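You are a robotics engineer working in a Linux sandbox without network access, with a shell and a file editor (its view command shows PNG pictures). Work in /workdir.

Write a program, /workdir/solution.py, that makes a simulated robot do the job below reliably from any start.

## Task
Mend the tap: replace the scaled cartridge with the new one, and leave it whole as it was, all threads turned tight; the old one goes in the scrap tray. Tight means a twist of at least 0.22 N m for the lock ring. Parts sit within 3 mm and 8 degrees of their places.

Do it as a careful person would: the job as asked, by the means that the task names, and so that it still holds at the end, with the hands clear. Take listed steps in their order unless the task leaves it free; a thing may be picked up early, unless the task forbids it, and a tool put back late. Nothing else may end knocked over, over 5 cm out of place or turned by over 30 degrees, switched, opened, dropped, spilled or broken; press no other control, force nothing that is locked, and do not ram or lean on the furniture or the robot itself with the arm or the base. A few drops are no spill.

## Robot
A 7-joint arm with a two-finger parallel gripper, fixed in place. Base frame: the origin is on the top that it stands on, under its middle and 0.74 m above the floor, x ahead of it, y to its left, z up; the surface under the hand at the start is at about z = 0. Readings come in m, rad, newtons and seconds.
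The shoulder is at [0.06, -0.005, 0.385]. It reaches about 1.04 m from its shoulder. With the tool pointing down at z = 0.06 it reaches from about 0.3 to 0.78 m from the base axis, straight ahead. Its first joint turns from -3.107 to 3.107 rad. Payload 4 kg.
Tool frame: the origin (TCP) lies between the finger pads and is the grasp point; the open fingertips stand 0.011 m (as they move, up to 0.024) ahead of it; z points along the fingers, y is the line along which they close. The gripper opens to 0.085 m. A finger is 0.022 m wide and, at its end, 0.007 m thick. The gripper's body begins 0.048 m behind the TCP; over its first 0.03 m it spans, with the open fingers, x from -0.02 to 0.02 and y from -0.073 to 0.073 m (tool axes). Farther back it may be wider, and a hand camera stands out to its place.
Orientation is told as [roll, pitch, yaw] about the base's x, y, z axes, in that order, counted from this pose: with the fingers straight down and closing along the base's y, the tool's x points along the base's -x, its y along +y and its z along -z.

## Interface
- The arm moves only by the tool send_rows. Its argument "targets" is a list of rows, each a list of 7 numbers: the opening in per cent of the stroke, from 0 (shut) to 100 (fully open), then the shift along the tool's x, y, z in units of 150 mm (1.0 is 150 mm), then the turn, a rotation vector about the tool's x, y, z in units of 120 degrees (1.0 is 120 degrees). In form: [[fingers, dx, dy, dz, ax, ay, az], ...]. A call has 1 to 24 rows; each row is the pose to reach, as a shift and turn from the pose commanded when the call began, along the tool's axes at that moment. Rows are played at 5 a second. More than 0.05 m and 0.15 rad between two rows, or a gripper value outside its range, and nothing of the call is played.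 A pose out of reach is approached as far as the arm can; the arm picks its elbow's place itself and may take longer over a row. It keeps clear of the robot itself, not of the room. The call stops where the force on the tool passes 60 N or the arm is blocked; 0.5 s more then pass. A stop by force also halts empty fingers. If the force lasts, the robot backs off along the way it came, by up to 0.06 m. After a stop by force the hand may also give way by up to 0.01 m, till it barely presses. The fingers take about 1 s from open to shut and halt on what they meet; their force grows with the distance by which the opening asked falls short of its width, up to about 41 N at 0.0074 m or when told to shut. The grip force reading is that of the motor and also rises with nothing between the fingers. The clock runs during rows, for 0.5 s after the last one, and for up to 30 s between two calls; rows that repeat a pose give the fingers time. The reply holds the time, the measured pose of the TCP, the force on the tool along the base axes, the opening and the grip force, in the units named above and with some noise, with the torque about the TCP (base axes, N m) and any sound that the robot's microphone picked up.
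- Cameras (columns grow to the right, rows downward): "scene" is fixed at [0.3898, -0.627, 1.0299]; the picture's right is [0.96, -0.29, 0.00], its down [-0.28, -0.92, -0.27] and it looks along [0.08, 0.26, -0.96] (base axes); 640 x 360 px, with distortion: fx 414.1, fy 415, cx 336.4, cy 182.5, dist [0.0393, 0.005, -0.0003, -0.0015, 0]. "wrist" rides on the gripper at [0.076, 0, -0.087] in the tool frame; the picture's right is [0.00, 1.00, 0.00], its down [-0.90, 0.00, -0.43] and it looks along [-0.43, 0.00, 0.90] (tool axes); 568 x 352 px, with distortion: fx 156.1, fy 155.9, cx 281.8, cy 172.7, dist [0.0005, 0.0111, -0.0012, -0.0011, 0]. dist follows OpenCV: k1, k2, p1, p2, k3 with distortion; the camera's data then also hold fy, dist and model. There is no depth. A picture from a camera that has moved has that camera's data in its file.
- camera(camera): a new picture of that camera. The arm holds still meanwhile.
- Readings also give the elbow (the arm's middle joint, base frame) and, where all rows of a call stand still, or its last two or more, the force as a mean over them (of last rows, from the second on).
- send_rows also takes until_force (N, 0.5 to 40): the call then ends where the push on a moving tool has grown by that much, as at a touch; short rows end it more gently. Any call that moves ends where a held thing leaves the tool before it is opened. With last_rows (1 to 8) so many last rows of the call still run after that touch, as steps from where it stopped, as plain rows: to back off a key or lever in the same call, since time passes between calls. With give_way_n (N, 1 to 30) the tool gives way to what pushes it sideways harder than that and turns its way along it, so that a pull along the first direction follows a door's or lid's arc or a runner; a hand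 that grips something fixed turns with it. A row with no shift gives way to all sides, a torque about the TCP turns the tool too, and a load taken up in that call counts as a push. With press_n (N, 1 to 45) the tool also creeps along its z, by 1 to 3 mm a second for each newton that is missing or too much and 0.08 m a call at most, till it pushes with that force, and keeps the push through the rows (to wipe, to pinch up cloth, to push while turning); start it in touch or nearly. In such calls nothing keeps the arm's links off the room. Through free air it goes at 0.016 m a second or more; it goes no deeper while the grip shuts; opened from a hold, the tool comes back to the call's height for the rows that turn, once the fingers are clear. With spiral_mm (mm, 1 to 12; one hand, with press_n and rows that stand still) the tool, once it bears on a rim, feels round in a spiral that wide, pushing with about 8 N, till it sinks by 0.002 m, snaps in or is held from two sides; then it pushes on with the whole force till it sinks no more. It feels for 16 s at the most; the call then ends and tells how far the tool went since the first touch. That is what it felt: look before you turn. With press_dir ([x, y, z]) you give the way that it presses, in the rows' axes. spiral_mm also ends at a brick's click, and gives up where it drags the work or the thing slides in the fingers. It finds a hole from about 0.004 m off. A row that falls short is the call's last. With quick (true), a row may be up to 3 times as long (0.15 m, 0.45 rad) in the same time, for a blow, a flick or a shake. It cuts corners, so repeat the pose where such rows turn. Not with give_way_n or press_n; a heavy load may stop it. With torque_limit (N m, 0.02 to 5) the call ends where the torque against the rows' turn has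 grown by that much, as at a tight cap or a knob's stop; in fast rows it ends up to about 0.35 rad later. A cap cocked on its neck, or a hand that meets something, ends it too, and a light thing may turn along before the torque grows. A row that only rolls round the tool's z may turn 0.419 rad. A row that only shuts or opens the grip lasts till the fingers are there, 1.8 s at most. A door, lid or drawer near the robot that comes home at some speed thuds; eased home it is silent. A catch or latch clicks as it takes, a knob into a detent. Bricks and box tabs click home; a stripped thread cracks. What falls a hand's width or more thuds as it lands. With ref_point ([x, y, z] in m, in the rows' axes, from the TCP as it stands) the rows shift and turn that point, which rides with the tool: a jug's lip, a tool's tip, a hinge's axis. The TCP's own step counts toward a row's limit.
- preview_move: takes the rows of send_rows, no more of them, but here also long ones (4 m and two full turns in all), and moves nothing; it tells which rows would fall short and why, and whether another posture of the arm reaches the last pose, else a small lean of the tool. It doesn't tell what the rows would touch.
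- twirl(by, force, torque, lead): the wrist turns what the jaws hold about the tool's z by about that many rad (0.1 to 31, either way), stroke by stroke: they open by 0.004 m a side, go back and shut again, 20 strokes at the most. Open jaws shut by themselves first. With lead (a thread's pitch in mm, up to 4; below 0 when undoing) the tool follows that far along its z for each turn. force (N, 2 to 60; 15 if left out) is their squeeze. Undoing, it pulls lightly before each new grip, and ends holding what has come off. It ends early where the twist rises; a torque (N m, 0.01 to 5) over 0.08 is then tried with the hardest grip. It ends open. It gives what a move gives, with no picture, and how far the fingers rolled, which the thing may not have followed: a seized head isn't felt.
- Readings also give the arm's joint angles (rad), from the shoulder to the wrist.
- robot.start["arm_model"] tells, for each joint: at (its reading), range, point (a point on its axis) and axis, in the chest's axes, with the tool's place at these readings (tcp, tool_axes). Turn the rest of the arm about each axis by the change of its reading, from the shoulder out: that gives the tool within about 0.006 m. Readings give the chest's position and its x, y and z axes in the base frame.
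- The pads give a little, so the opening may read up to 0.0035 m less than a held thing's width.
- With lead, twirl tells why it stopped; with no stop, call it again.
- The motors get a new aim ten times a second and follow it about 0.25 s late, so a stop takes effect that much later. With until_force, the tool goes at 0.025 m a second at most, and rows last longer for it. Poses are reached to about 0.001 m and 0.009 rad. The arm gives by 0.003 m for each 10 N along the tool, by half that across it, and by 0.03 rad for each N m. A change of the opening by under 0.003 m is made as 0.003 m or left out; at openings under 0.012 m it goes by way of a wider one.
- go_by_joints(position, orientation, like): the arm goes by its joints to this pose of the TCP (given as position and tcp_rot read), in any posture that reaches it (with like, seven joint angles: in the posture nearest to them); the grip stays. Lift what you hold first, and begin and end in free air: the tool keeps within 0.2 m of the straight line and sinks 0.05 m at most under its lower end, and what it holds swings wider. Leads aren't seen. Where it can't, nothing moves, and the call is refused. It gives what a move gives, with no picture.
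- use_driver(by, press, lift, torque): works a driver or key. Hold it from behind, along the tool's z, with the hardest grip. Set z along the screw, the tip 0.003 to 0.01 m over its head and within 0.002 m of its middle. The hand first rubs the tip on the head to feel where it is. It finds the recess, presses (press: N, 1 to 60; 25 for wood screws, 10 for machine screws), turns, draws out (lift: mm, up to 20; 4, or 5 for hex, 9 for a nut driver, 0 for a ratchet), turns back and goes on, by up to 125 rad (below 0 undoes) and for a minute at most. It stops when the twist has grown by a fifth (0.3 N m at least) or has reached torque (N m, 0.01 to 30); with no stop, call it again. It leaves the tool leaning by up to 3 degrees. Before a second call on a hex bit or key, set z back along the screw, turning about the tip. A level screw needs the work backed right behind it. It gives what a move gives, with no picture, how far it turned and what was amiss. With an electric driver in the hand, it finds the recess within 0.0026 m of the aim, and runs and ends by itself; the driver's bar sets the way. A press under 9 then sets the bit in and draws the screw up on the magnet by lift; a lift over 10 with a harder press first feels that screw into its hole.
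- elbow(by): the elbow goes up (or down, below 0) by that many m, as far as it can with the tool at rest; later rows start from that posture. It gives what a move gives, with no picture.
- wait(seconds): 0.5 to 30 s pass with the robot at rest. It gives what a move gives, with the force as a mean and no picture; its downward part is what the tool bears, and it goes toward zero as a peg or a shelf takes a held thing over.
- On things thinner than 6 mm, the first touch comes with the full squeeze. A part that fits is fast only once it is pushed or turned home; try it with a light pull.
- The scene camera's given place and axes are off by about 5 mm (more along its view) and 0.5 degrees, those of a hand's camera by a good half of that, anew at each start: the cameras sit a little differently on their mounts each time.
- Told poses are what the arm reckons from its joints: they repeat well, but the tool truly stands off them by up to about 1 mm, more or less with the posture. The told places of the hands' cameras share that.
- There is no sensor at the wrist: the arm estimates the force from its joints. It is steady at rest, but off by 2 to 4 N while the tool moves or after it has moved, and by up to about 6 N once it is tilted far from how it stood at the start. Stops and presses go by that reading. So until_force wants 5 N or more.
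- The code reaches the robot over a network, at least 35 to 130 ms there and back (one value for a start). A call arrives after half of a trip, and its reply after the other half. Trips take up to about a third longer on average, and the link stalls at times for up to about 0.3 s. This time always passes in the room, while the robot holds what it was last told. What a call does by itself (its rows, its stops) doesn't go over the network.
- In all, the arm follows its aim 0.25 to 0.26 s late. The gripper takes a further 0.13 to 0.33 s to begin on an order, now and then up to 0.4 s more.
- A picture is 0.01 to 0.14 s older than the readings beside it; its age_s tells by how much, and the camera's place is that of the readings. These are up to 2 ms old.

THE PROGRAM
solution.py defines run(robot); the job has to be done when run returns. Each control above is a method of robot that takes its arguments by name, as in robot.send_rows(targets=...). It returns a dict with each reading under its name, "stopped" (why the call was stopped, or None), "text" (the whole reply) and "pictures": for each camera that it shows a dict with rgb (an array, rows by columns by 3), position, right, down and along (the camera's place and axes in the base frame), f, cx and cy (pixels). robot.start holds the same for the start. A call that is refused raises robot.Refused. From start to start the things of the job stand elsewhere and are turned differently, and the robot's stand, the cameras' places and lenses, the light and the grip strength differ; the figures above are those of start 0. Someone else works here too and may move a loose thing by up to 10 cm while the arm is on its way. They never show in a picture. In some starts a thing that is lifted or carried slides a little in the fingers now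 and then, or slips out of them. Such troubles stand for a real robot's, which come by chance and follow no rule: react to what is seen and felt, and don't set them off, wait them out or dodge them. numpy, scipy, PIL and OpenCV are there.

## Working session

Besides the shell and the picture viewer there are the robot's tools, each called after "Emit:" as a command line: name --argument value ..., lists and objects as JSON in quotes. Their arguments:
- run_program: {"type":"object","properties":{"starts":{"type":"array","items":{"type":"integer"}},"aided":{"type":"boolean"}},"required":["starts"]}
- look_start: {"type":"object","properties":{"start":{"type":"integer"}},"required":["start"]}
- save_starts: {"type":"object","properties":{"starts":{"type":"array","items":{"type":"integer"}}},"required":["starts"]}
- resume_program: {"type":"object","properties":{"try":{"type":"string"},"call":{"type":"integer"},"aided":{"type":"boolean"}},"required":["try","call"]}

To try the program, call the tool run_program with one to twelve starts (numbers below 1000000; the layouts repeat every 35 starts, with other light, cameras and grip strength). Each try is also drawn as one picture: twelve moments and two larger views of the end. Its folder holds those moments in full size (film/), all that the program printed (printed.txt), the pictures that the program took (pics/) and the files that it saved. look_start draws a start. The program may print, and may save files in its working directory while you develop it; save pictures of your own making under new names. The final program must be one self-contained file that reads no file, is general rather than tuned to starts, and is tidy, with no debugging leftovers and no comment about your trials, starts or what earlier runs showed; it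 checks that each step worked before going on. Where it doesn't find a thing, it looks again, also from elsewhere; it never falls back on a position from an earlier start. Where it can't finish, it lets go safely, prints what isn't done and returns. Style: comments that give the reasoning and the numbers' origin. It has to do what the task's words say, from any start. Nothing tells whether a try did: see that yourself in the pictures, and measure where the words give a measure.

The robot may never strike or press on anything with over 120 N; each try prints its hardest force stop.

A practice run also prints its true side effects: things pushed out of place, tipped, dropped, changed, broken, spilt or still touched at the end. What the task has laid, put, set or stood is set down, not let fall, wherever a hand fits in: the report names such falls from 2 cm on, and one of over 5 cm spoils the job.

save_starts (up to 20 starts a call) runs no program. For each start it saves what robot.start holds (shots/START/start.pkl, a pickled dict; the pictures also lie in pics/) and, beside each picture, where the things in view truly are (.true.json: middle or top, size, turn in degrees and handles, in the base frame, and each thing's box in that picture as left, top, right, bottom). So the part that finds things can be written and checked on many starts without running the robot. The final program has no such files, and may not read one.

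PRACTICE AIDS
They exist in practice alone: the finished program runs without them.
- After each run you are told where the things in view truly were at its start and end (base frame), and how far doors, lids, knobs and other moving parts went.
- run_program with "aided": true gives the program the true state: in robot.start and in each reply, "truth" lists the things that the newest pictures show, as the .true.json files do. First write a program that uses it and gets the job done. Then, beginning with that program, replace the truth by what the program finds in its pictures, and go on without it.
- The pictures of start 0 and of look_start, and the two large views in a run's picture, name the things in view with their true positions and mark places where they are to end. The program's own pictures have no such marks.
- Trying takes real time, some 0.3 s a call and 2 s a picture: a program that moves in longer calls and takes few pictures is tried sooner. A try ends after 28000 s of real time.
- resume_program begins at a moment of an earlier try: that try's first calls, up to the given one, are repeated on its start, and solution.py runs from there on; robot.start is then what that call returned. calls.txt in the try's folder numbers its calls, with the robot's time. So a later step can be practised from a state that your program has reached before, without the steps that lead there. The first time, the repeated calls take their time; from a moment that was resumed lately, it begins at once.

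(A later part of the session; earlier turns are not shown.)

```bash
cd /workdir && ls dev dev/src && wc -l dev/src/* && cat dev/src/00_head.py dev/src/10_arm.py
```

```text
dev:
aid1.py
build.py
cal.pkl
db.py
debug_tail.py
dims.py
e1.py
e10.py
e11.py
e12.py
e13.py
e2.py
e3.py
e4.py
e5.py
e6.py
e7.py
e8.py
e9.py
ed.py
layouts.pkl
lib.py
mkcal.py
solution_aided_old.py
src
sum1.py
sum2.py
view.py
xlib.py

dev/src:
00_head.py
10_arm.py
20_view.py
21_coarse.py
22_edges.py
23_shapes.py
24_rig.py
30_bench.py
40_hand.py
50_job.py
   88 dev/src/00_head.py
  121 dev/src/10_arm.py
   87 dev/src/20_view.py
   74 dev/src/21_coarse.py
   62 dev/src/22_edges.py
  174 dev/src/23_shapes.py
  100 dev/src/24_rig.py
  112 dev/src/30_bench.py
  256 dev/src/40_hand.py
  434 dev/src/50_job.py
 1508 total
"""Mend the mixer tap: take off lever, shroud and lock ring, swap the cartridge, build it up again.

Units are m, rad and N, in the base frame unless said otherwise. The kit's sizes and colours were
measured in calibrated pictures; where its things stand is found anew each time.
"""
from dataclasses import dataclass
from functools import cached_property

import cv2
import numpy as np
from scipy import ndimage
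from scipy.optimize import least_squares
from scipy.spatial.transform import Rotation

UP = np.array([0.0, 0.0, 1.0])
FINGERS_DOWN = np.diag([-1.0, 1.0, -1.0])
STROKE = 0.085

BOARD_Z = 0.009
BOARD_HALF = np.array([0.4196, 0.1497])
BOARD_EDGES = [(BOARD_HALF, 0.0083)]
TRAY_HALF = np.array([0.056, 0.066])
TRAY_FLOOR = 0.013

# The tap's own axes start on its column; the spout and the lever's handle point along -x.
PLINTH_X = -0.03
PLINTH_HALF = np.array([0.1198, 0.0848])
PLINTH_TOP = 0.0537
PLINTH_EDGES = [(PLINTH_HALF, BOARD_Z), (PLINTH_HALF, 0.0173), (PLINTH_HALF - 0.010, PLINTH_TOP)]
BODY_TOP, NECK_TOP = 0.145, 0.1575
DOTS = (-0.008, 0.005)      # the red dot on the lever's hub; the blue one mirrors it in y
HUB_Z = 0.2025              # the hub's top, with the lever on the tap


class Trouble(Exception):
    """A step has not worked and cannot be made good."""


def wrap(angle):
    """The same angle within -pi..pi."""
    return (angle + np.pi) % (2 * np.pi) - np.pi


def heading(angle):
    return np.array([np.cos(angle), np.sin(angle)])


def direction(vector):
    return np.arctan2(vector[1], vector[0])


def spin(yaw):
    """Rotation about the vertical."""
    return Rotation.from_euler("z", yaw).as_matrix()


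def at(xy, z):
    return np.array([xy[0], xy[1], z], float)


def apart(a, b):
    """Level distance."""
    return np.hypot(a[0] - b[0], a[1] - b[1])


def attitude(yaw, lean=0.0):
    """Tool axes: fingers down, leaned about the closing line towards the camera's side.

    The camera then stands on the side opposite to heading(yaw)."""
    return spin(yaw) @ Rotation.from_euler("y", lean).as_matrix() @ FINGERS_DOWN


def yaw_of(R):
    return np.arctan2(-R[0, 1], R[1, 1])


def lean_of(R):
    return np.arcsin(np.clip(R[2, 0], -1, 1))


def around(count):
    """So many angles, evenly round the circle."""
    return wrap(np.arange(count) * 2 * np.pi / count)


def finger_lead(opening):
    """How far the fingertips stand ahead of the TCP: 0.011 open, 0.024 shut, on an arc between."""
    return np.sqrt(0.0575 ** 2 - (opening / 2 - 0.0055) ** 2) - 0.033


TRAVEL_Z = 0.26     # from this height any part in the hand passes over the tap


class Arm:
    """Moves the tool in base coordinates and keeps the latest readings."""

    ROW_STEP, ROW_TURN = 0.04, 0.13     # just inside a row's limits of 0.05 m and 0.15 rad
    ROWS = 24                           # so a call turns less than half a turn, as its rows must

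    def __init__(self, robot):
        self.robot = robot
        self.sounds = []
        self._note(robot.start)
        self.resync()
        self.fingers = 100.0
        # The second joint is as high as the chest, and within 6 mm of the first joint's axis.
        self.shoulder = robot.start["chest position"] + at(robot.start["arm_model"]["point"][0], 0)

    def _note(self, reply):
        self.reply = reply
        self.p = np.array(reply["position"], float)
        self.R = Rotation.from_euler("xyz", reply["tcp_rot"]).as_matrix() @ FINGERS_DOWN
        self.opening = reply["opening"]
        self.sounds += [line[7:] for line in reply["text"].splitlines() if line.startswith("heard: ")]

    def resync(self):
        """Take the measured pose as the commanded one, which the robot does not tell."""
        self.aim_p, self.aim_R = self.p.copy(), self.R.copy()

    def bearing(self, xy):
        return direction(xy[:2] - self.shoulder[:2])

    def radius(self, xy):
        return apart(xy, self.shoulder)

    def winding(self, p, R):
        """The last joint's angle, roughly, in this pose: 0 with the camera away from the base."""
        return wrap(yaw_of(R) - self.bearing(p) - np.pi)

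    def wound(self, xy, winding=0.0, lean=0.0):
        """The tool's axes for this winding at this place."""
        return attitude(self.bearing(xy) + np.pi + winding, lean)

    def ease(self, p, R):
        """0 in the arm's best posture, less towards its limits and -inf beyond; it adds to room in m.

        The wrist lies 0.31 behind the TCP and gets from 0.27 to 0.715 from the shoulder; the last
        joint has about 2.5 rad to spare each way. The pose must be reached from travelling height too."""
        spans = [np.linalg.norm(at(p, z) - 0.3096 * R[:, 2] - self.shoulder) for z in (p[2], TRAVEL_Z)]
        winding = abs(self.winding(p, R))
        if min(spans) < 0.29 or max(spans) > 0.708 or winding > 2.5:
            return -np.inf
        return -0.002 * winding ** 2 - 0.04 * abs(lean_of(R)) - 0.2 * max(0.35 - min(spans), max(spans) - 0.69, 0)

    def play(self, poses, **options):
        """Run through (position, axes) poses; False if a call stopped or fell short."""
        for first in range(0, len(poses), self.ROWS):
            part = poses[first:first + self.ROWS]
            rows = [[self.fingers, *(self.aim_R.T @ (p - self.aim_p) / 0.15),
                     *(Rotation.from_matrix(self.aim_R.T @ R).as_rotvec() / np.radians(120))] for p, R in part]
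            self._note(self.robot.send_rows(targets=np.array(rows, float).tolist(), **options))
            if self.reply["stopped"] or "out of reach" in self.reply["text"]:
                self.resync()
                return False
            self.aim_p, self.aim_R = part[-1]
        return True

    def line(self, p=None, R=None, step=ROW_STEP, turn=ROW_TURN, rest=0, **options):
        """Go straight to a pose, then stand still for `rest` rows."""
        p = self.aim_p if p is None else np.asarray(p, float)
        R = self.aim_R if R is None else R
        twist = Rotation.from_matrix(R @ self.aim_R.T).as_rotvec()
        n = max(1, int(np.ceil(max(np.linalg.norm(p - self.aim_p) / step, np.linalg.norm(twist) / turn))))
        poses = [(self.aim_p + (p - self.aim_p) * s, Rotation.from_rotvec(twist * s).as_matrix() @ self.aim_R)
                 for s in np.arange(1, n + 1) / n]
        return self.play(poses + poses[-1:] * rest, **options)

    def rise(self, by, **options):
        return self.line(self.aim_p + by * UP, **options)

    def route(self, p0, p1, R):
        """Poses on an arc round the base, turning to R the way that keeps the last joint off its ends."""
        joint = self.reply["joint angles"][6]
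        winding = joint + wrap(self.winding(p0, self.R) - joint)
        start = np.array([self.radius(p0), self.bearing(p0), p0[2], winding, lean_of(self.R)])
        change = [self.radius(p1), self.bearing(p1), p1[2], self.winding(p1, R), lean_of(R)] - start
        length = np.linalg.norm(change[:3] * [1, max(self.radius(p0), self.radius(p1)), 1])
        n = max(1, int(np.ceil(max(length / self.ROW_STEP, abs(change[[1, 3, 4]]).sum() / self.ROW_TURN))))
        return [(at(self.shoulder[:2] + radius * heading(bearing), z), attitude(bearing + np.pi + winding, lean))
                for radius, bearing, z, winding, lean in start + np.outer(np.arange(1, n + 1) / n, change)]

    def settle(self, p, R, point=np.zeros(3), within=0.0003, tries=6):
        """Trim the aim till `point` (tool axes) is where the pose (p, R) would have it.

        The joints stick within about 0.5 mm, so only part of the error is added each time."""
        goal = p + R @ point
        for _ in range(tries):
            error = goal - (self.p + self.R @ point)
            tilt = Rotation.from_matrix(R @ self.R.T).as_rotvec()
            if np.hypot(*error[:2]) < within and abs(error[2]) < 2.5 * within and np.linalg.norm(tilt) < 0.009:
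                break
            turned = Rotation.from_rotvec(0.4 * tilt).as_matrix() @ self.aim_R
            self.line(self.aim_p + 0.6 * error + (self.aim_R - turned) @ point, turned)

    def feel(self, depth, force, step=0.001):
        """Go down till the push has grown by `force`; False if nothing was met within `depth`.

        A stop takes 0.25 s to act, in which rows of 1 mm add about 4 N."""
        return not self.rise(-depth, step=step, until_force=force)

    @property
    def twist(self):
        """The torque (N m) against a clockwise turn, as the mean of its reading and of how far the arm gives."""
        lag = Rotation.from_matrix(self.R @ self.aim_R.T).as_rotvec()[2]
        return (lag / 0.03 + self.reply["moment"][2]) / 2

    def open_to(self, width):
        self.fingers = float(np.clip(100 * width / STROKE, 0, 100))
        self.line(rest=2)
```

```bash
cd /workdir && cat dev/src/20_view.py dev/src/21_coarse.py dev/src/22_edges.py dev/src/23_shapes.py
```

```text
def sample(image, pixels, how=cv2.INTER_LINEAR):
    return cv2.remap(image, pixels.astype(np.float32), None, how)


class View:
    """One picture with its camera; for the hand's camera also the tool's (position, axes, opening)."""

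    def __init__(self, picture):
        self.rgb = picture["rgb"].astype(np.float32)
        self.told_origin = np.array(picture["position"], float)
        # The axes are told to four places only, so they are made square again.
        self.told_axes = Rotation.from_matrix([picture["right"], picture["down"], picture["along"]]).as_matrix()
        self.origin, self.axes, self.hand = self.told_origin, self.told_axes, None
        self.focal = np.array([picture["f"], picture.get("fy", picture["f"])])
        self.middle = np.array([picture["cx"], picture["cy"]])
        self.dist = np.array(picture.get("dist", np.zeros(5)), float)

    def project(self, points):
        """Pixels of base-frame points (any shape, last axis xyz); far outside for those not ahead."""
        q = (points - self.origin) @ self.axes.T
        ahead = q[..., 2] > 0.01
        depth = np.where(ahead, q[..., 2], 1.0)
        x, y = q[..., 0] / depth, q[..., 1] / depth
        rr = x * x + y * y
        k1, k2, p1, p2, k3 = self.dist
        gain = 1 + rr * (k1 + rr * (k2 + rr * k3))
        bent = np.stack([x * gain + 2 * p1 * x * y + p2 * (rr + 2 * x * x),
                         y * gain + p1 * (rr + 2 * y * y) + 2 * p2 * x * y], -1)
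        # Well beyond the picture's corners the lens formula folds back into it.
        corner = np.sum((self.middle / self.focal) ** 2)
        return np.where((ahead & (rr < 1.5 * corner))[..., None], bent * self.focal + self.middle, -1e4)

    def rays(self, pixels):
        flat = (np.reshape(pixels, (-1, 1, 2)) - self.middle) / self.focal
        flat = cv2.undistortPoints(flat.astype(float), np.eye(3), self.dist).reshape(-1, 2)
        return np.column_stack([flat, np.ones(len(flat))]) @ self.axes

    def on_level(self, pixels, z):
        """Where the pixels' rays meet the height z."""
        rays = self.rays(pixels)
        return self.origin + rays * ((z - self.origin[2]) / rays[:, 2:])

    def inside(self, pixels, margin=2):
        height, width = self.rgb.shape[:2]
        return np.all((pixels >= margin) & (pixels <= [width - 1 - margin, height - 1 - margin]), -1)

    def behind_hand(self, points):
        """Which points the fingers, their links or the palm hide, all taken as boxes."""
        if self.hand is None:
            return np.zeros(points.shape[:-1], bool)
        tcp, R, opening = self.hand
        eye, inner = (self.origin - tcp) @ R, opening / 2 + 0.0005
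        way = (points - self.origin) @ R + 1e-9
        boxes = [((-0.04, -0.08, -0.1), (0.02, 0.08, -0.048))]
        for side in (-1, 1):
            boxes += [((-0.012, side * inner, -0.05), (0.012, side * (inner + 0.009), finger_lead(opening) + 0.001)),
                      ((-0.02, side * (inner + 0.006), -0.05), (0.02, side * 0.075, -0.006))]
        hidden = False
        for corners in np.array(boxes):
            a, b = (corners[0] - eye) / way, (corners[1] - eye) / way
            hidden = hidden | (np.minimum(a, b).max(-1) < np.minimum(np.maximum(a, b).min(-1), 1))
        return hidden

    @cached_property
    def grain(self):
        """Each pixel's edge direction as (cos, sin) of its doubled angle, fading below 3 levels a pixel."""
        smooth = cv2.GaussianBlur(self.rgb, (0, 0), 0.7)
        gx, gy = cv2.Scharr(smooth, -1, 1, 0) / 32, cv2.Scharr(smooth, -1, 0, 1) / 32
        xx, yy, xy = (gx * gx).mean(-1), (gy * gy).mean(-1), (gx * gy).mean(-1)
        return np.stack([xx - yy, 2 * xy], -1) / (xx + yy + 3.0 ** 2)[..., None]

    def agreement(self, points, onward):
        """How well the edge at each point runs towards its neighbour: 1 along, -1 across, 0 for no edge."""
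        pixels = self.project(points)
        x, y = np.moveaxis(self.project(onward) - pixels, -1, 0)
        across = np.stack([y * y - x * x, -2 * x * y], -1) / (x * x + y * y + 1e-12)[..., None]
        return np.sum(sample(self.grain, pixels) * across, -1)

    def plan(self, centre, half, z, pitch):
        """The picture laid flat at height z: colours [ix, iy], which are in view, and their places."""
        ticks = np.arange(-round(half / pitch), round(half / pitch) + 1) * pitch
        x, y = np.meshgrid(centre[0] + ticks, centre[1] + ticks, indexing="ij")
        points = np.stack([x, y, np.full_like(x, z)], -1)
        pixels = self.project(points)
        return sample(self.rgb, pixels), self.inside(pixels) & ~self.behind_hand(points), points[..., :2]


def warmth(rgb):
    """ln(red / blue): about 0.6 on the board's wood, 0.25 on the bench, 0.1 on the plinth."""
    return np.log((rgb[..., 0] + 6) / (rgb[..., 2] + 6))


def redness(rgb):
    """ln(red / green): above 0.5 in the tray, about 0.22 on the board, 0 on the bench."""
    return np.log((rgb[..., 0] + 6) / (rgb[..., 1] + 6))


def best_box(field, seen, places, half, yaws, band, allowed=True):
    """The rectangle whose inner band stands highest above its outer band in a plan's `field`.

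    Only the difference counts, so a colour cast drops out. Gives (difference, middle, yaw)."""
    pitch = places[1, 0, 0] - places[0, 0, 0]
    reach = int((np.hypot(*half) + band) / pitch) + 1
    x, y = np.mgrid[-reach:reach + 1, -reach:reach + 1] * pitch
    seen = seen.astype(np.float32)
    known = (field * seen).astype(np.float32)

    def mean(mask):
        kernel = (mask / mask.sum()).astype(np.float32)
        share = cv2.filter2D(seen, -1, kernel, borderType=cv2.BORDER_CONSTANT)
        return cv2.filter2D(known, -1, kernel, borderType=cv2.BORDER_CONSTANT) / np.maximum(share, 0.01), share

    best = (-np.inf, None, None)
    for yaw in yaws:
        c, s = heading(yaw)
        out = np.maximum(abs(c * x + s * y) - half[0], abs(c * y - s * x) - half[1])
        (inner, share_in), (outer, share_out) = mean((out < 0) & (out > -band)), mean((out > 0) & (out < band))
        score = np.where((share_in > 0.6) & (share_out > 0.4) & allowed, inner - outer, -np.inf)
        i = np.unravel_index(np.argmax(score), score.shape)
        if score[i] > best[0]:
            best = (float(score[i]), places[i], yaw)
    return best


def on_board(places, board, margin=0.0):
    return np.all(abs((places - board[:2]) @ spin(board[2])[:2, :2]) < BOARD_HALF + margin, -1)


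def rough_board(view):
    """(x, y, yaw) of the wooden board within the arm's reach, or None.

    The board stands some 0.3 above the bench in this field, other things by 0.15 at most."""
    centre, yaws = np.zeros(2), np.radians(np.arange(0, 180, 5))
    for half, pitch, within in ((1.3, 0.012, 0.85), (0.55, 0.005, 0.05)):
        rgb, seen, places = view.plan(centre, half, BOARD_Z, pitch)
        field = np.clip(redness(rgb) + 0.5 * warmth(rgb), 0, 0.7)
        near = np.linalg.norm(places - centre, axis=-1) < within
        score, centre, yaw = best_box(field, seen, places, BOARD_HALF, yaws, 0.03, near)
        if score < 0.17:
            return None
        yaws = yaw + np.radians(np.arange(-5, 5.1, 1))
    return np.r_[centre, yaw]


def rough_plinth(view, board):
    """(x, y, yaw up to half a turn) of the grey plinth, some 0.45 colder and darker than the wood."""
    rgb, seen, places = view.plan(board[:2], 0.6, 0.03, 0.005)
    field = -np.minimum(warmth(rgb), 0.75) - 0.25 * np.log(np.clip(rgb.mean(-1), 50, 150))
    score, middle, yaw = best_box(field, seen & (redness(rgb) < 0.5), places, PLINTH_HALF,
                                  np.radians(np.arange(0, 180, 4)), 0.035, on_board(places, board, -0.05))
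    return np.r_[middle, yaw] if score > 0.28 else None


def rough_tray(view, board):
    """(x, y, yaw) of the red tray, some 0.3 redder than the wood."""
    rgb, seen, places = view.plan(board[:2], 0.6, 0.022, 0.005)
    score, middle, yaw = best_box(np.clip(redness(rgb), 0.25, 0.6), seen, places, TRAY_HALF,
                                  np.radians(np.arange(0, 180, 10)), 0.03, on_board(places, board, 0.05))
    return np.r_[middle, yaw] if score > 0.17 else None


def find_edges(view, points, outward, reach, contrast=None):
    """For each point of a modelled outline, the strongest edge across it within `reach` pixels.

    `points` is (n, 2, 3): each with a neighbour a little way along the outline; `outward` points
    off the outline. `contrast` weighs red, green and blue into a value that must rise outwards;
    without it any change of colour counts. Gives pixels, unit normals and slopes (levels a pixel)."""
    pixels = view.project(points[:, 0])
    along = view.project(points[:, 1]) - pixels
    along /= np.maximum(np.linalg.norm(along, axis=1, keepdims=True), 1e-9)
    normal = along[:, ::-1] * [1, -1]
    normal *= np.where(np.sum(normal * (view.project(points[:, 0] + 1e-4 * outward) - pixels), 1) < 0, -1, 1)[:, None]
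    steps = np.arange(-reach - 2, reach + 2.01, 0.25)
    across = pixels[:, None] + steps[:, None] * normal[:, None]
    profile = sum(sample(view.rgb, across + side * along[:, None], cv2.INTER_CUBIC) for side in (-0.8, 0, 0.8)) / 3
    slope = 4 * ndimage.gaussian_filter1d(profile, 2.0, axis=1, order=1)[:, 7:-7]
    steps = steps[7:-7]
    slope = np.linalg.norm(slope, axis=2) / np.sqrt(3) if contrast is None else slope @ contrast
    # Of two like edges the nearer one wins; a slope that still rises at the search's end is none.
    peak = (slope[:, 1:-1] >= slope[:, :-2]) & (slope[:, 1:-1] > slope[:, 2:])
    worth = peak * slope[:, 1:-1] * (1 - 0.5 * (steps[1:-1] / reach) ** 2)
    rows, k = np.arange(len(pixels)), np.argmax(worth, 1) + 1
    low, top, high = slope[rows, k - 1], slope[rows, k], slope[rows, k + 1]
    offset = steps[k] + 0.125 * np.clip((high - low) / np.maximum(2 * top - low - high, 1e-6), -1, 1)
    found = (worth[rows, k - 1] > 0) & view.inside(pixels, reach + 2) & ~view.behind_hand(points[:, 0])
    return pixels + offset[:, None] * normal, normal, np.where(found, top, 0.0)


DOTS_CLEAR = 0.08    # a clear pair scores 0.15 to 0.35; glare or chance 0.04 at most


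def find_dots(view, centre, half, z):
    """The red and the blue dot on the lever's hub at height z: (score, red xy, blue xy)."""
    pitch = 0.0005
    rgb, seen, places = view.plan(centre, half + 0.012, z, pitch)
    red, green, blue = np.moveaxis(rgb, -1, 0)
    fields = (red - green) / (red + green + 30), (blue - red) / (blue + red + 30)
    x, y = np.mgrid[-14:15, -14:15] * pitch
    spots = []
    for field in fields:
        # A dot stands above its surroundings on every side, which an edge does not.
        smooth = cv2.GaussianBlur(field, (0, 0), 2.0)
        rim = (abs(np.hypot(x, y) - 0.0058) < pitch).astype(np.uint8)
        spots.append(np.where(seen, smooth - cv2.dilate(smooth, rim), -1).astype(np.float32))
    x, y = np.mgrid[-30:31, -30:31] * pitch
    apart = (abs(np.hypot(x, y) - 2 * DOTS[1]) < 0.0015).astype(np.uint8)
    score = np.minimum(spots[0], cv2.dilate(spots[1], apart))
    first = places[np.unravel_index(np.argmax(score), score.shape)]
    partner = np.where(abs(np.linalg.norm(places - first, axis=-1) - 2 * DOTS[1]) < 0.0015, spots[1], -1)
    second = places[np.unravel_index(np.argmax(partner), score.shape)]
    middles = []
    for middle, field in zip((first, second), (red - green, blue - red)):
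        for _ in range(3):
            r = np.linalg.norm(places - middle, axis=-1)
            lift = field - np.median(field[abs(r - 0.0058) < 0.0008])
            peak = max(np.median(lift[r < 0.0015]), 1e-3)
            weight = np.clip(lift / peak, 0.2, 0.8) - 0.2
            weight = weight * (r < 0.0052) + 1e-9 * (r < 0.001)
            middle = np.tensordot(weight, places, 2) / weight.sum()
        middles.append(middle)
    return float(score.max()), *middles


def round_points(r, z, middle=(0.0, 0.0), spacing=0.002):
    """Points round a level circle, each with a neighbour, and the outward directions."""
    angles = np.linspace(0, 2 * np.pi, max(10, int(2 * np.pi * r / spacing)), endpoint=False)
    outward = np.column_stack([np.cos(angles), np.sin(angles), 0 * angles])
    points = at(middle, z) + r * outward
    return np.stack([points, points + 1e-4 * np.cross(UP, outward)], 1), outward


def brass(rgb):
    """0 on wood (ln green/blue about 0.35), 1 on brass (0.8 and more)."""
    return np.clip((np.log((rgb[..., 1] + 6) / (rgb[..., 2] + 6)) - 0.45) / 0.3, 0, 1)


def chrome(rgb):
    """1 on grey, 0 on wood, on the bench's green and on blue."""
    return np.clip(2 - abs(np.log((rgb[..., 1] + 6) / (rgb[..., 2] + 6)) - 0.08) / 0.12, 0, 1)


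def blue(rgb):
    return np.clip(-warmth(rgb) / 0.3, 0, 1)


def tan(rgb):
    """1 on the old cartridge's scale, and on wood too; 0 on the plinth and in the tray."""
    return np.clip((warmth(rgb) - 0.25) / 0.15, 0, 1) * np.clip((0.55 - redness(rgb)) / 0.15, 0, 1)


class Shape:
    """What a part looks like, in its own axes from the middle of its foot.

    circles: (r, z, middle, contrast) of its edges; drums: (r, bottom, top) that hide them;
    tint: its colour's test; coloured, plain: circles (r, z) that have and lack that colour."""

    def __init__(self, circles, drums, tint, coloured, plain):
        self.circles, self.drums, self.tint = circles, drums, tint
        self.patches = [np.concatenate([round_points(r, z, spacing=0.006)[0][:, 0] for r, z in rings])
                        for rings in (coloured, plain)]

    def visible(self, points, eye):
        way = eye - points
        way[:, 2] = np.maximum(way[:, 2], 1e-6)
        nearest = -np.sum(points[:, :2] * way[:, :2], 1) / np.maximum(np.sum(way[:, :2] ** 2, 1), 1e-12)
        clear = np.ones(len(points), bool)
        for r, bottom, top in self.drums:
            enter, leave = np.maximum(bottom - points[:, 2], 0) / way[:, 2], (top - points[:, 2]) / way[:, 2]
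            closest = points[:, :2] + np.clip(nearest, enter, np.maximum(enter, leave))[:, None] * way[:, :2]
            clear &= (leave < 1e-4) | (np.linalg.norm(closest, axis=1) > r - 0.0002)
        return clear

    def edges(self, view, foot, R):
        """(points, outward, contrast) for each edge that the part does not hide from this view."""
        eye = (view.origin - foot) @ R
        for r, z, middle, contrast in self.circles:
            points, outward = round_points(r, z, middle)
            keep = self.visible(points[:, 0], eye)
            if keep.sum() > 2:
                yield points[keep], outward[keep], contrast

    def search(self, view, foot, R, shifts, cost=0.0):
        """The best of the places foot + shifts, by edge directions and colour: (score 0..1, place).

        With a `cost` for each m of shift, the part stays put unless the picture speaks against that."""
        places = (foot + shifts)[:, None]
        points = np.concatenate([points[::2] for points, _, _ in self.edges(view, foot, R)]) @ R.T
        points = points[~view.behind_hand(foot + points[:, 0])]
        score = 0.6 * view.agreement(places + points[:, 0], places + points[:, 1]).sum(1) / max(len(points), 1)
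        field = self.tint(view.rgb).astype(np.float32)
        for patch, sign in zip(self.patches, (0.4, -0.4)):
            patch = patch[self.visible(patch, (view.origin - foot) @ R)] @ R.T
            score += sign * sample(field, view.project(places + patch)).mean(1)
        best = np.argmax(score - cost * np.linalg.norm(shifts, axis=1))
        return float(score[best]), places[best, 0]

    def fit(self, views, foot, R, slack, axes=np.eye(3), pivot=0.0):
        """Fit the edges: (foot, axes of the part, share of its edges that were found).

        `slack` is the spread expected about the pose given, in shift and in turn along `axes`.
        The part turns about the point at the height `pivot` over its foot."""
        def pose(change):
            turned = Rotation.from_rotvec(axes @ change[3:]).as_matrix() @ R
            return foot + axes @ change[:3] + pivot * (R - turned)[:, 2], turned

        def misses(change):
            p, turned = pose(change)
            return np.concatenate([np.sum((view.project(p + points @ turned.T) - pixels) * normals, 1)
                                   for view, points, pixels, normals in marks])

        slack, change = np.asarray(slack, float), np.zeros(6)
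        for reach in (3.0, 2.0, 1.5):
            (p, turned), marks, sought = pose(change), [], 0
            for view in views:
                for points, outward, contrast in self.edges(view, p, turned):
                    placed = p + points @ turned.T
                    pixels, normals, slope = find_edges(view, placed, outward @ turned.T, reach, contrast)
                    marks.append((view, points[slope > 2.5, 0], pixels[slope > 2.5], normals[slope > 2.5]))
                    sought += np.sum(~view.behind_hand(placed[:, 0]))
            change = slack * least_squares(lambda c: np.r_[0.8 * damped(misses(c * slack), reach / 4), c],
                                           change / slack, max_nfev=12).x
        return *pose(change), np.sum(abs(misses(change)) < 0.7) / max(sought, 1)


def damped(misses, scale):
    """Misses (pixels) that count ever less beyond `scale`, since some edges found are the wrong ones."""
    return np.sign(misses) * scale * np.sqrt(np.log1p((misses / scale) ** 2))


def square_grid(half, pitch):
    ticks = np.arange(-round(half / pitch), round(half / pitch) + 1) * pitch
    return np.array([(x, y, 0.0) for x in ticks for y in ticks])


AXIS = (0.0, 0.0)
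BLUE_INSIDE, RED_INSIDE = np.array([0.5, 0.0, -0.5]), np.array([-0.5, 0.5, 0.0])
LEVER = Shape([(0.0208, 0.0299, AXIS, None), (0.0234, 0.0011, AXIS, None),
               (0.0027, 0.0299, (DOTS[0], DOTS[1]), RED_INSIDE), (0.0027, 0.0299, (DOTS[0], -DOTS[1]), BLUE_INSIDE)],
              [(0.0234, 0.0, 0.024)], chrome, [(0.016, 0.029)], [(0.03, 0.029)])
SHROUD = Shape([(0.0132, 0.027, AXIS, None), (0.0278, 0.0005, AXIS, None), (0.0278, 0.020, AXIS, None)],
               [(0.0278, 0.0, 0.020)], chrome, [(0.019, 0.026)], [(0.008, 0.026), (0.034, 0.02)])
RING = Shape([(0.024, 0.0153, AXIS, None), (0.0125, 0.0153, AXIS, None), (0.0241, 0.0012, AXIS, None)],
             [(0.024, 0.0, 0.0153)], brass, [(0.018, 0.0153)], [(0.031, 0.008)])
CARTRIDGE = Shape([(0.0171, 0.0082, AXIS, BLUE_INSIDE), (0.0173, 0.0369, AXIS, BLUE_INSIDE),
                   (0.012, 0.0369, AXIS, -BLUE_INSIDE), (0.012, 0.0494, AXIS, None)],
                  [(0.0171, 0.0, 0.0369), (0.012, 0.0369, 0.0494), (0.006, 0.0494, 0.068)],
                  blue, [(0.015, 0.037), (0.0172, 0.025)], [(0.008, 0.0494), (0.025, 0.02)])
SCALED = Shape([(r, z, middle, None) for r, z, middle, _ in CARTRIDGE.circles], CARTRIDGE.drums,
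               tan, [(0.015, 0.037), (0.009, 0.0494)], [(0.027, 0.02)])
# In the tap only the cartridge's top shows, inside the neck.
SUNK = Shape(CARTRIDGE.circles[1:], CARTRIDGE.drums, blue, [(0.015, 0.037)], [(0.009, 0.0494), (0.022, 0.035)])
NECK = Shape([(0.0178, 0.0125, AXIS, None), (0.0206, 0.0125, AXIS, None)], [(0.0206, 0.0, 0.0125)],
             brass, [(0.0192, 0.0125)], [(0.012, 0.0125), (0.029, 0.0125)])


def turned_copies(points, foot, R, turns):
    """A part's points for each of these turns about its own axis: (turn, point, xyz)."""
    return foot + np.einsum("ij,tjk,nk->tni", R, spin(turns), points)


def handle_turn(views, foot, R, turns):
    """(score, turn) that fits the edges of the lever's handle; unlike its dots they outlast glare."""
    edges = np.array([(x, y, 0.0295) for x in np.arange(-0.075, -0.025, 0.003) for y in (-0.0075, 0.0075)])
    points, onward = turned_copies(edges, foot, R, turns), turned_copies(edges + [1e-4, 0, 0], foot, R, turns)
    total = count = 0
    for view in views:
        seen = view.inside(view.project(points)) & ~view.behind_hand(points)
        total, count = total + np.sum(view.agreement(points, onward) * seen, 1), count + seen.sum(1)
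    return crest(turns, total / np.maximum(count, len(edges) / 2))


def lug_turn(views, foot, R, turns):
    """(score, turn) that fits the white lug at the cartridge's -y.

    In the lesser of red and blue it is twice as bright as the wood or the blue body beside it."""
    lug = np.array([(x, -r, z) for x in (-0.002, 0.0, 0.002) for r, z in ((0.0186, 0.031), (0.0198, 0.031))])
    best = np.zeros(len(turns))
    for view in views:
        white = np.log(np.minimum(view.rgb[..., 0], view.rgb[..., 2]) + 20)
        levels, seen = [], True
        for aside in (0.0, -0.42, 0.42):
            points = turned_copies(lug, foot, R, turns + aside)
            levels.append(sample(white, view.project(points)).mean(1))
            clear = CARTRIDGE.visible((points.reshape(-1, 3) - foot) @ R, (view.origin - foot) @ R)
            seen &= np.all(clear.reshape(len(turns), -1) & ~view.behind_hand(points), 1)
        best = np.maximum(best, np.where(seen, levels[0] - np.maximum(*levels[1:]), 0))
    return crest(turns, best)


def crest(turns, scores):
    """The top score and the middle of the hump that it stands on."""
    top = np.argmax(scores)
    offsets = wrap(turns - turns[top])
    weights = np.maximum(scores - 0.6 * scores[top], 0) * (abs(offsets) < 0.25) + 1e-9 * (offsets == 0)
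    return float(scores[top]), turns[top] + weights @ offsets / weights.sum()
```

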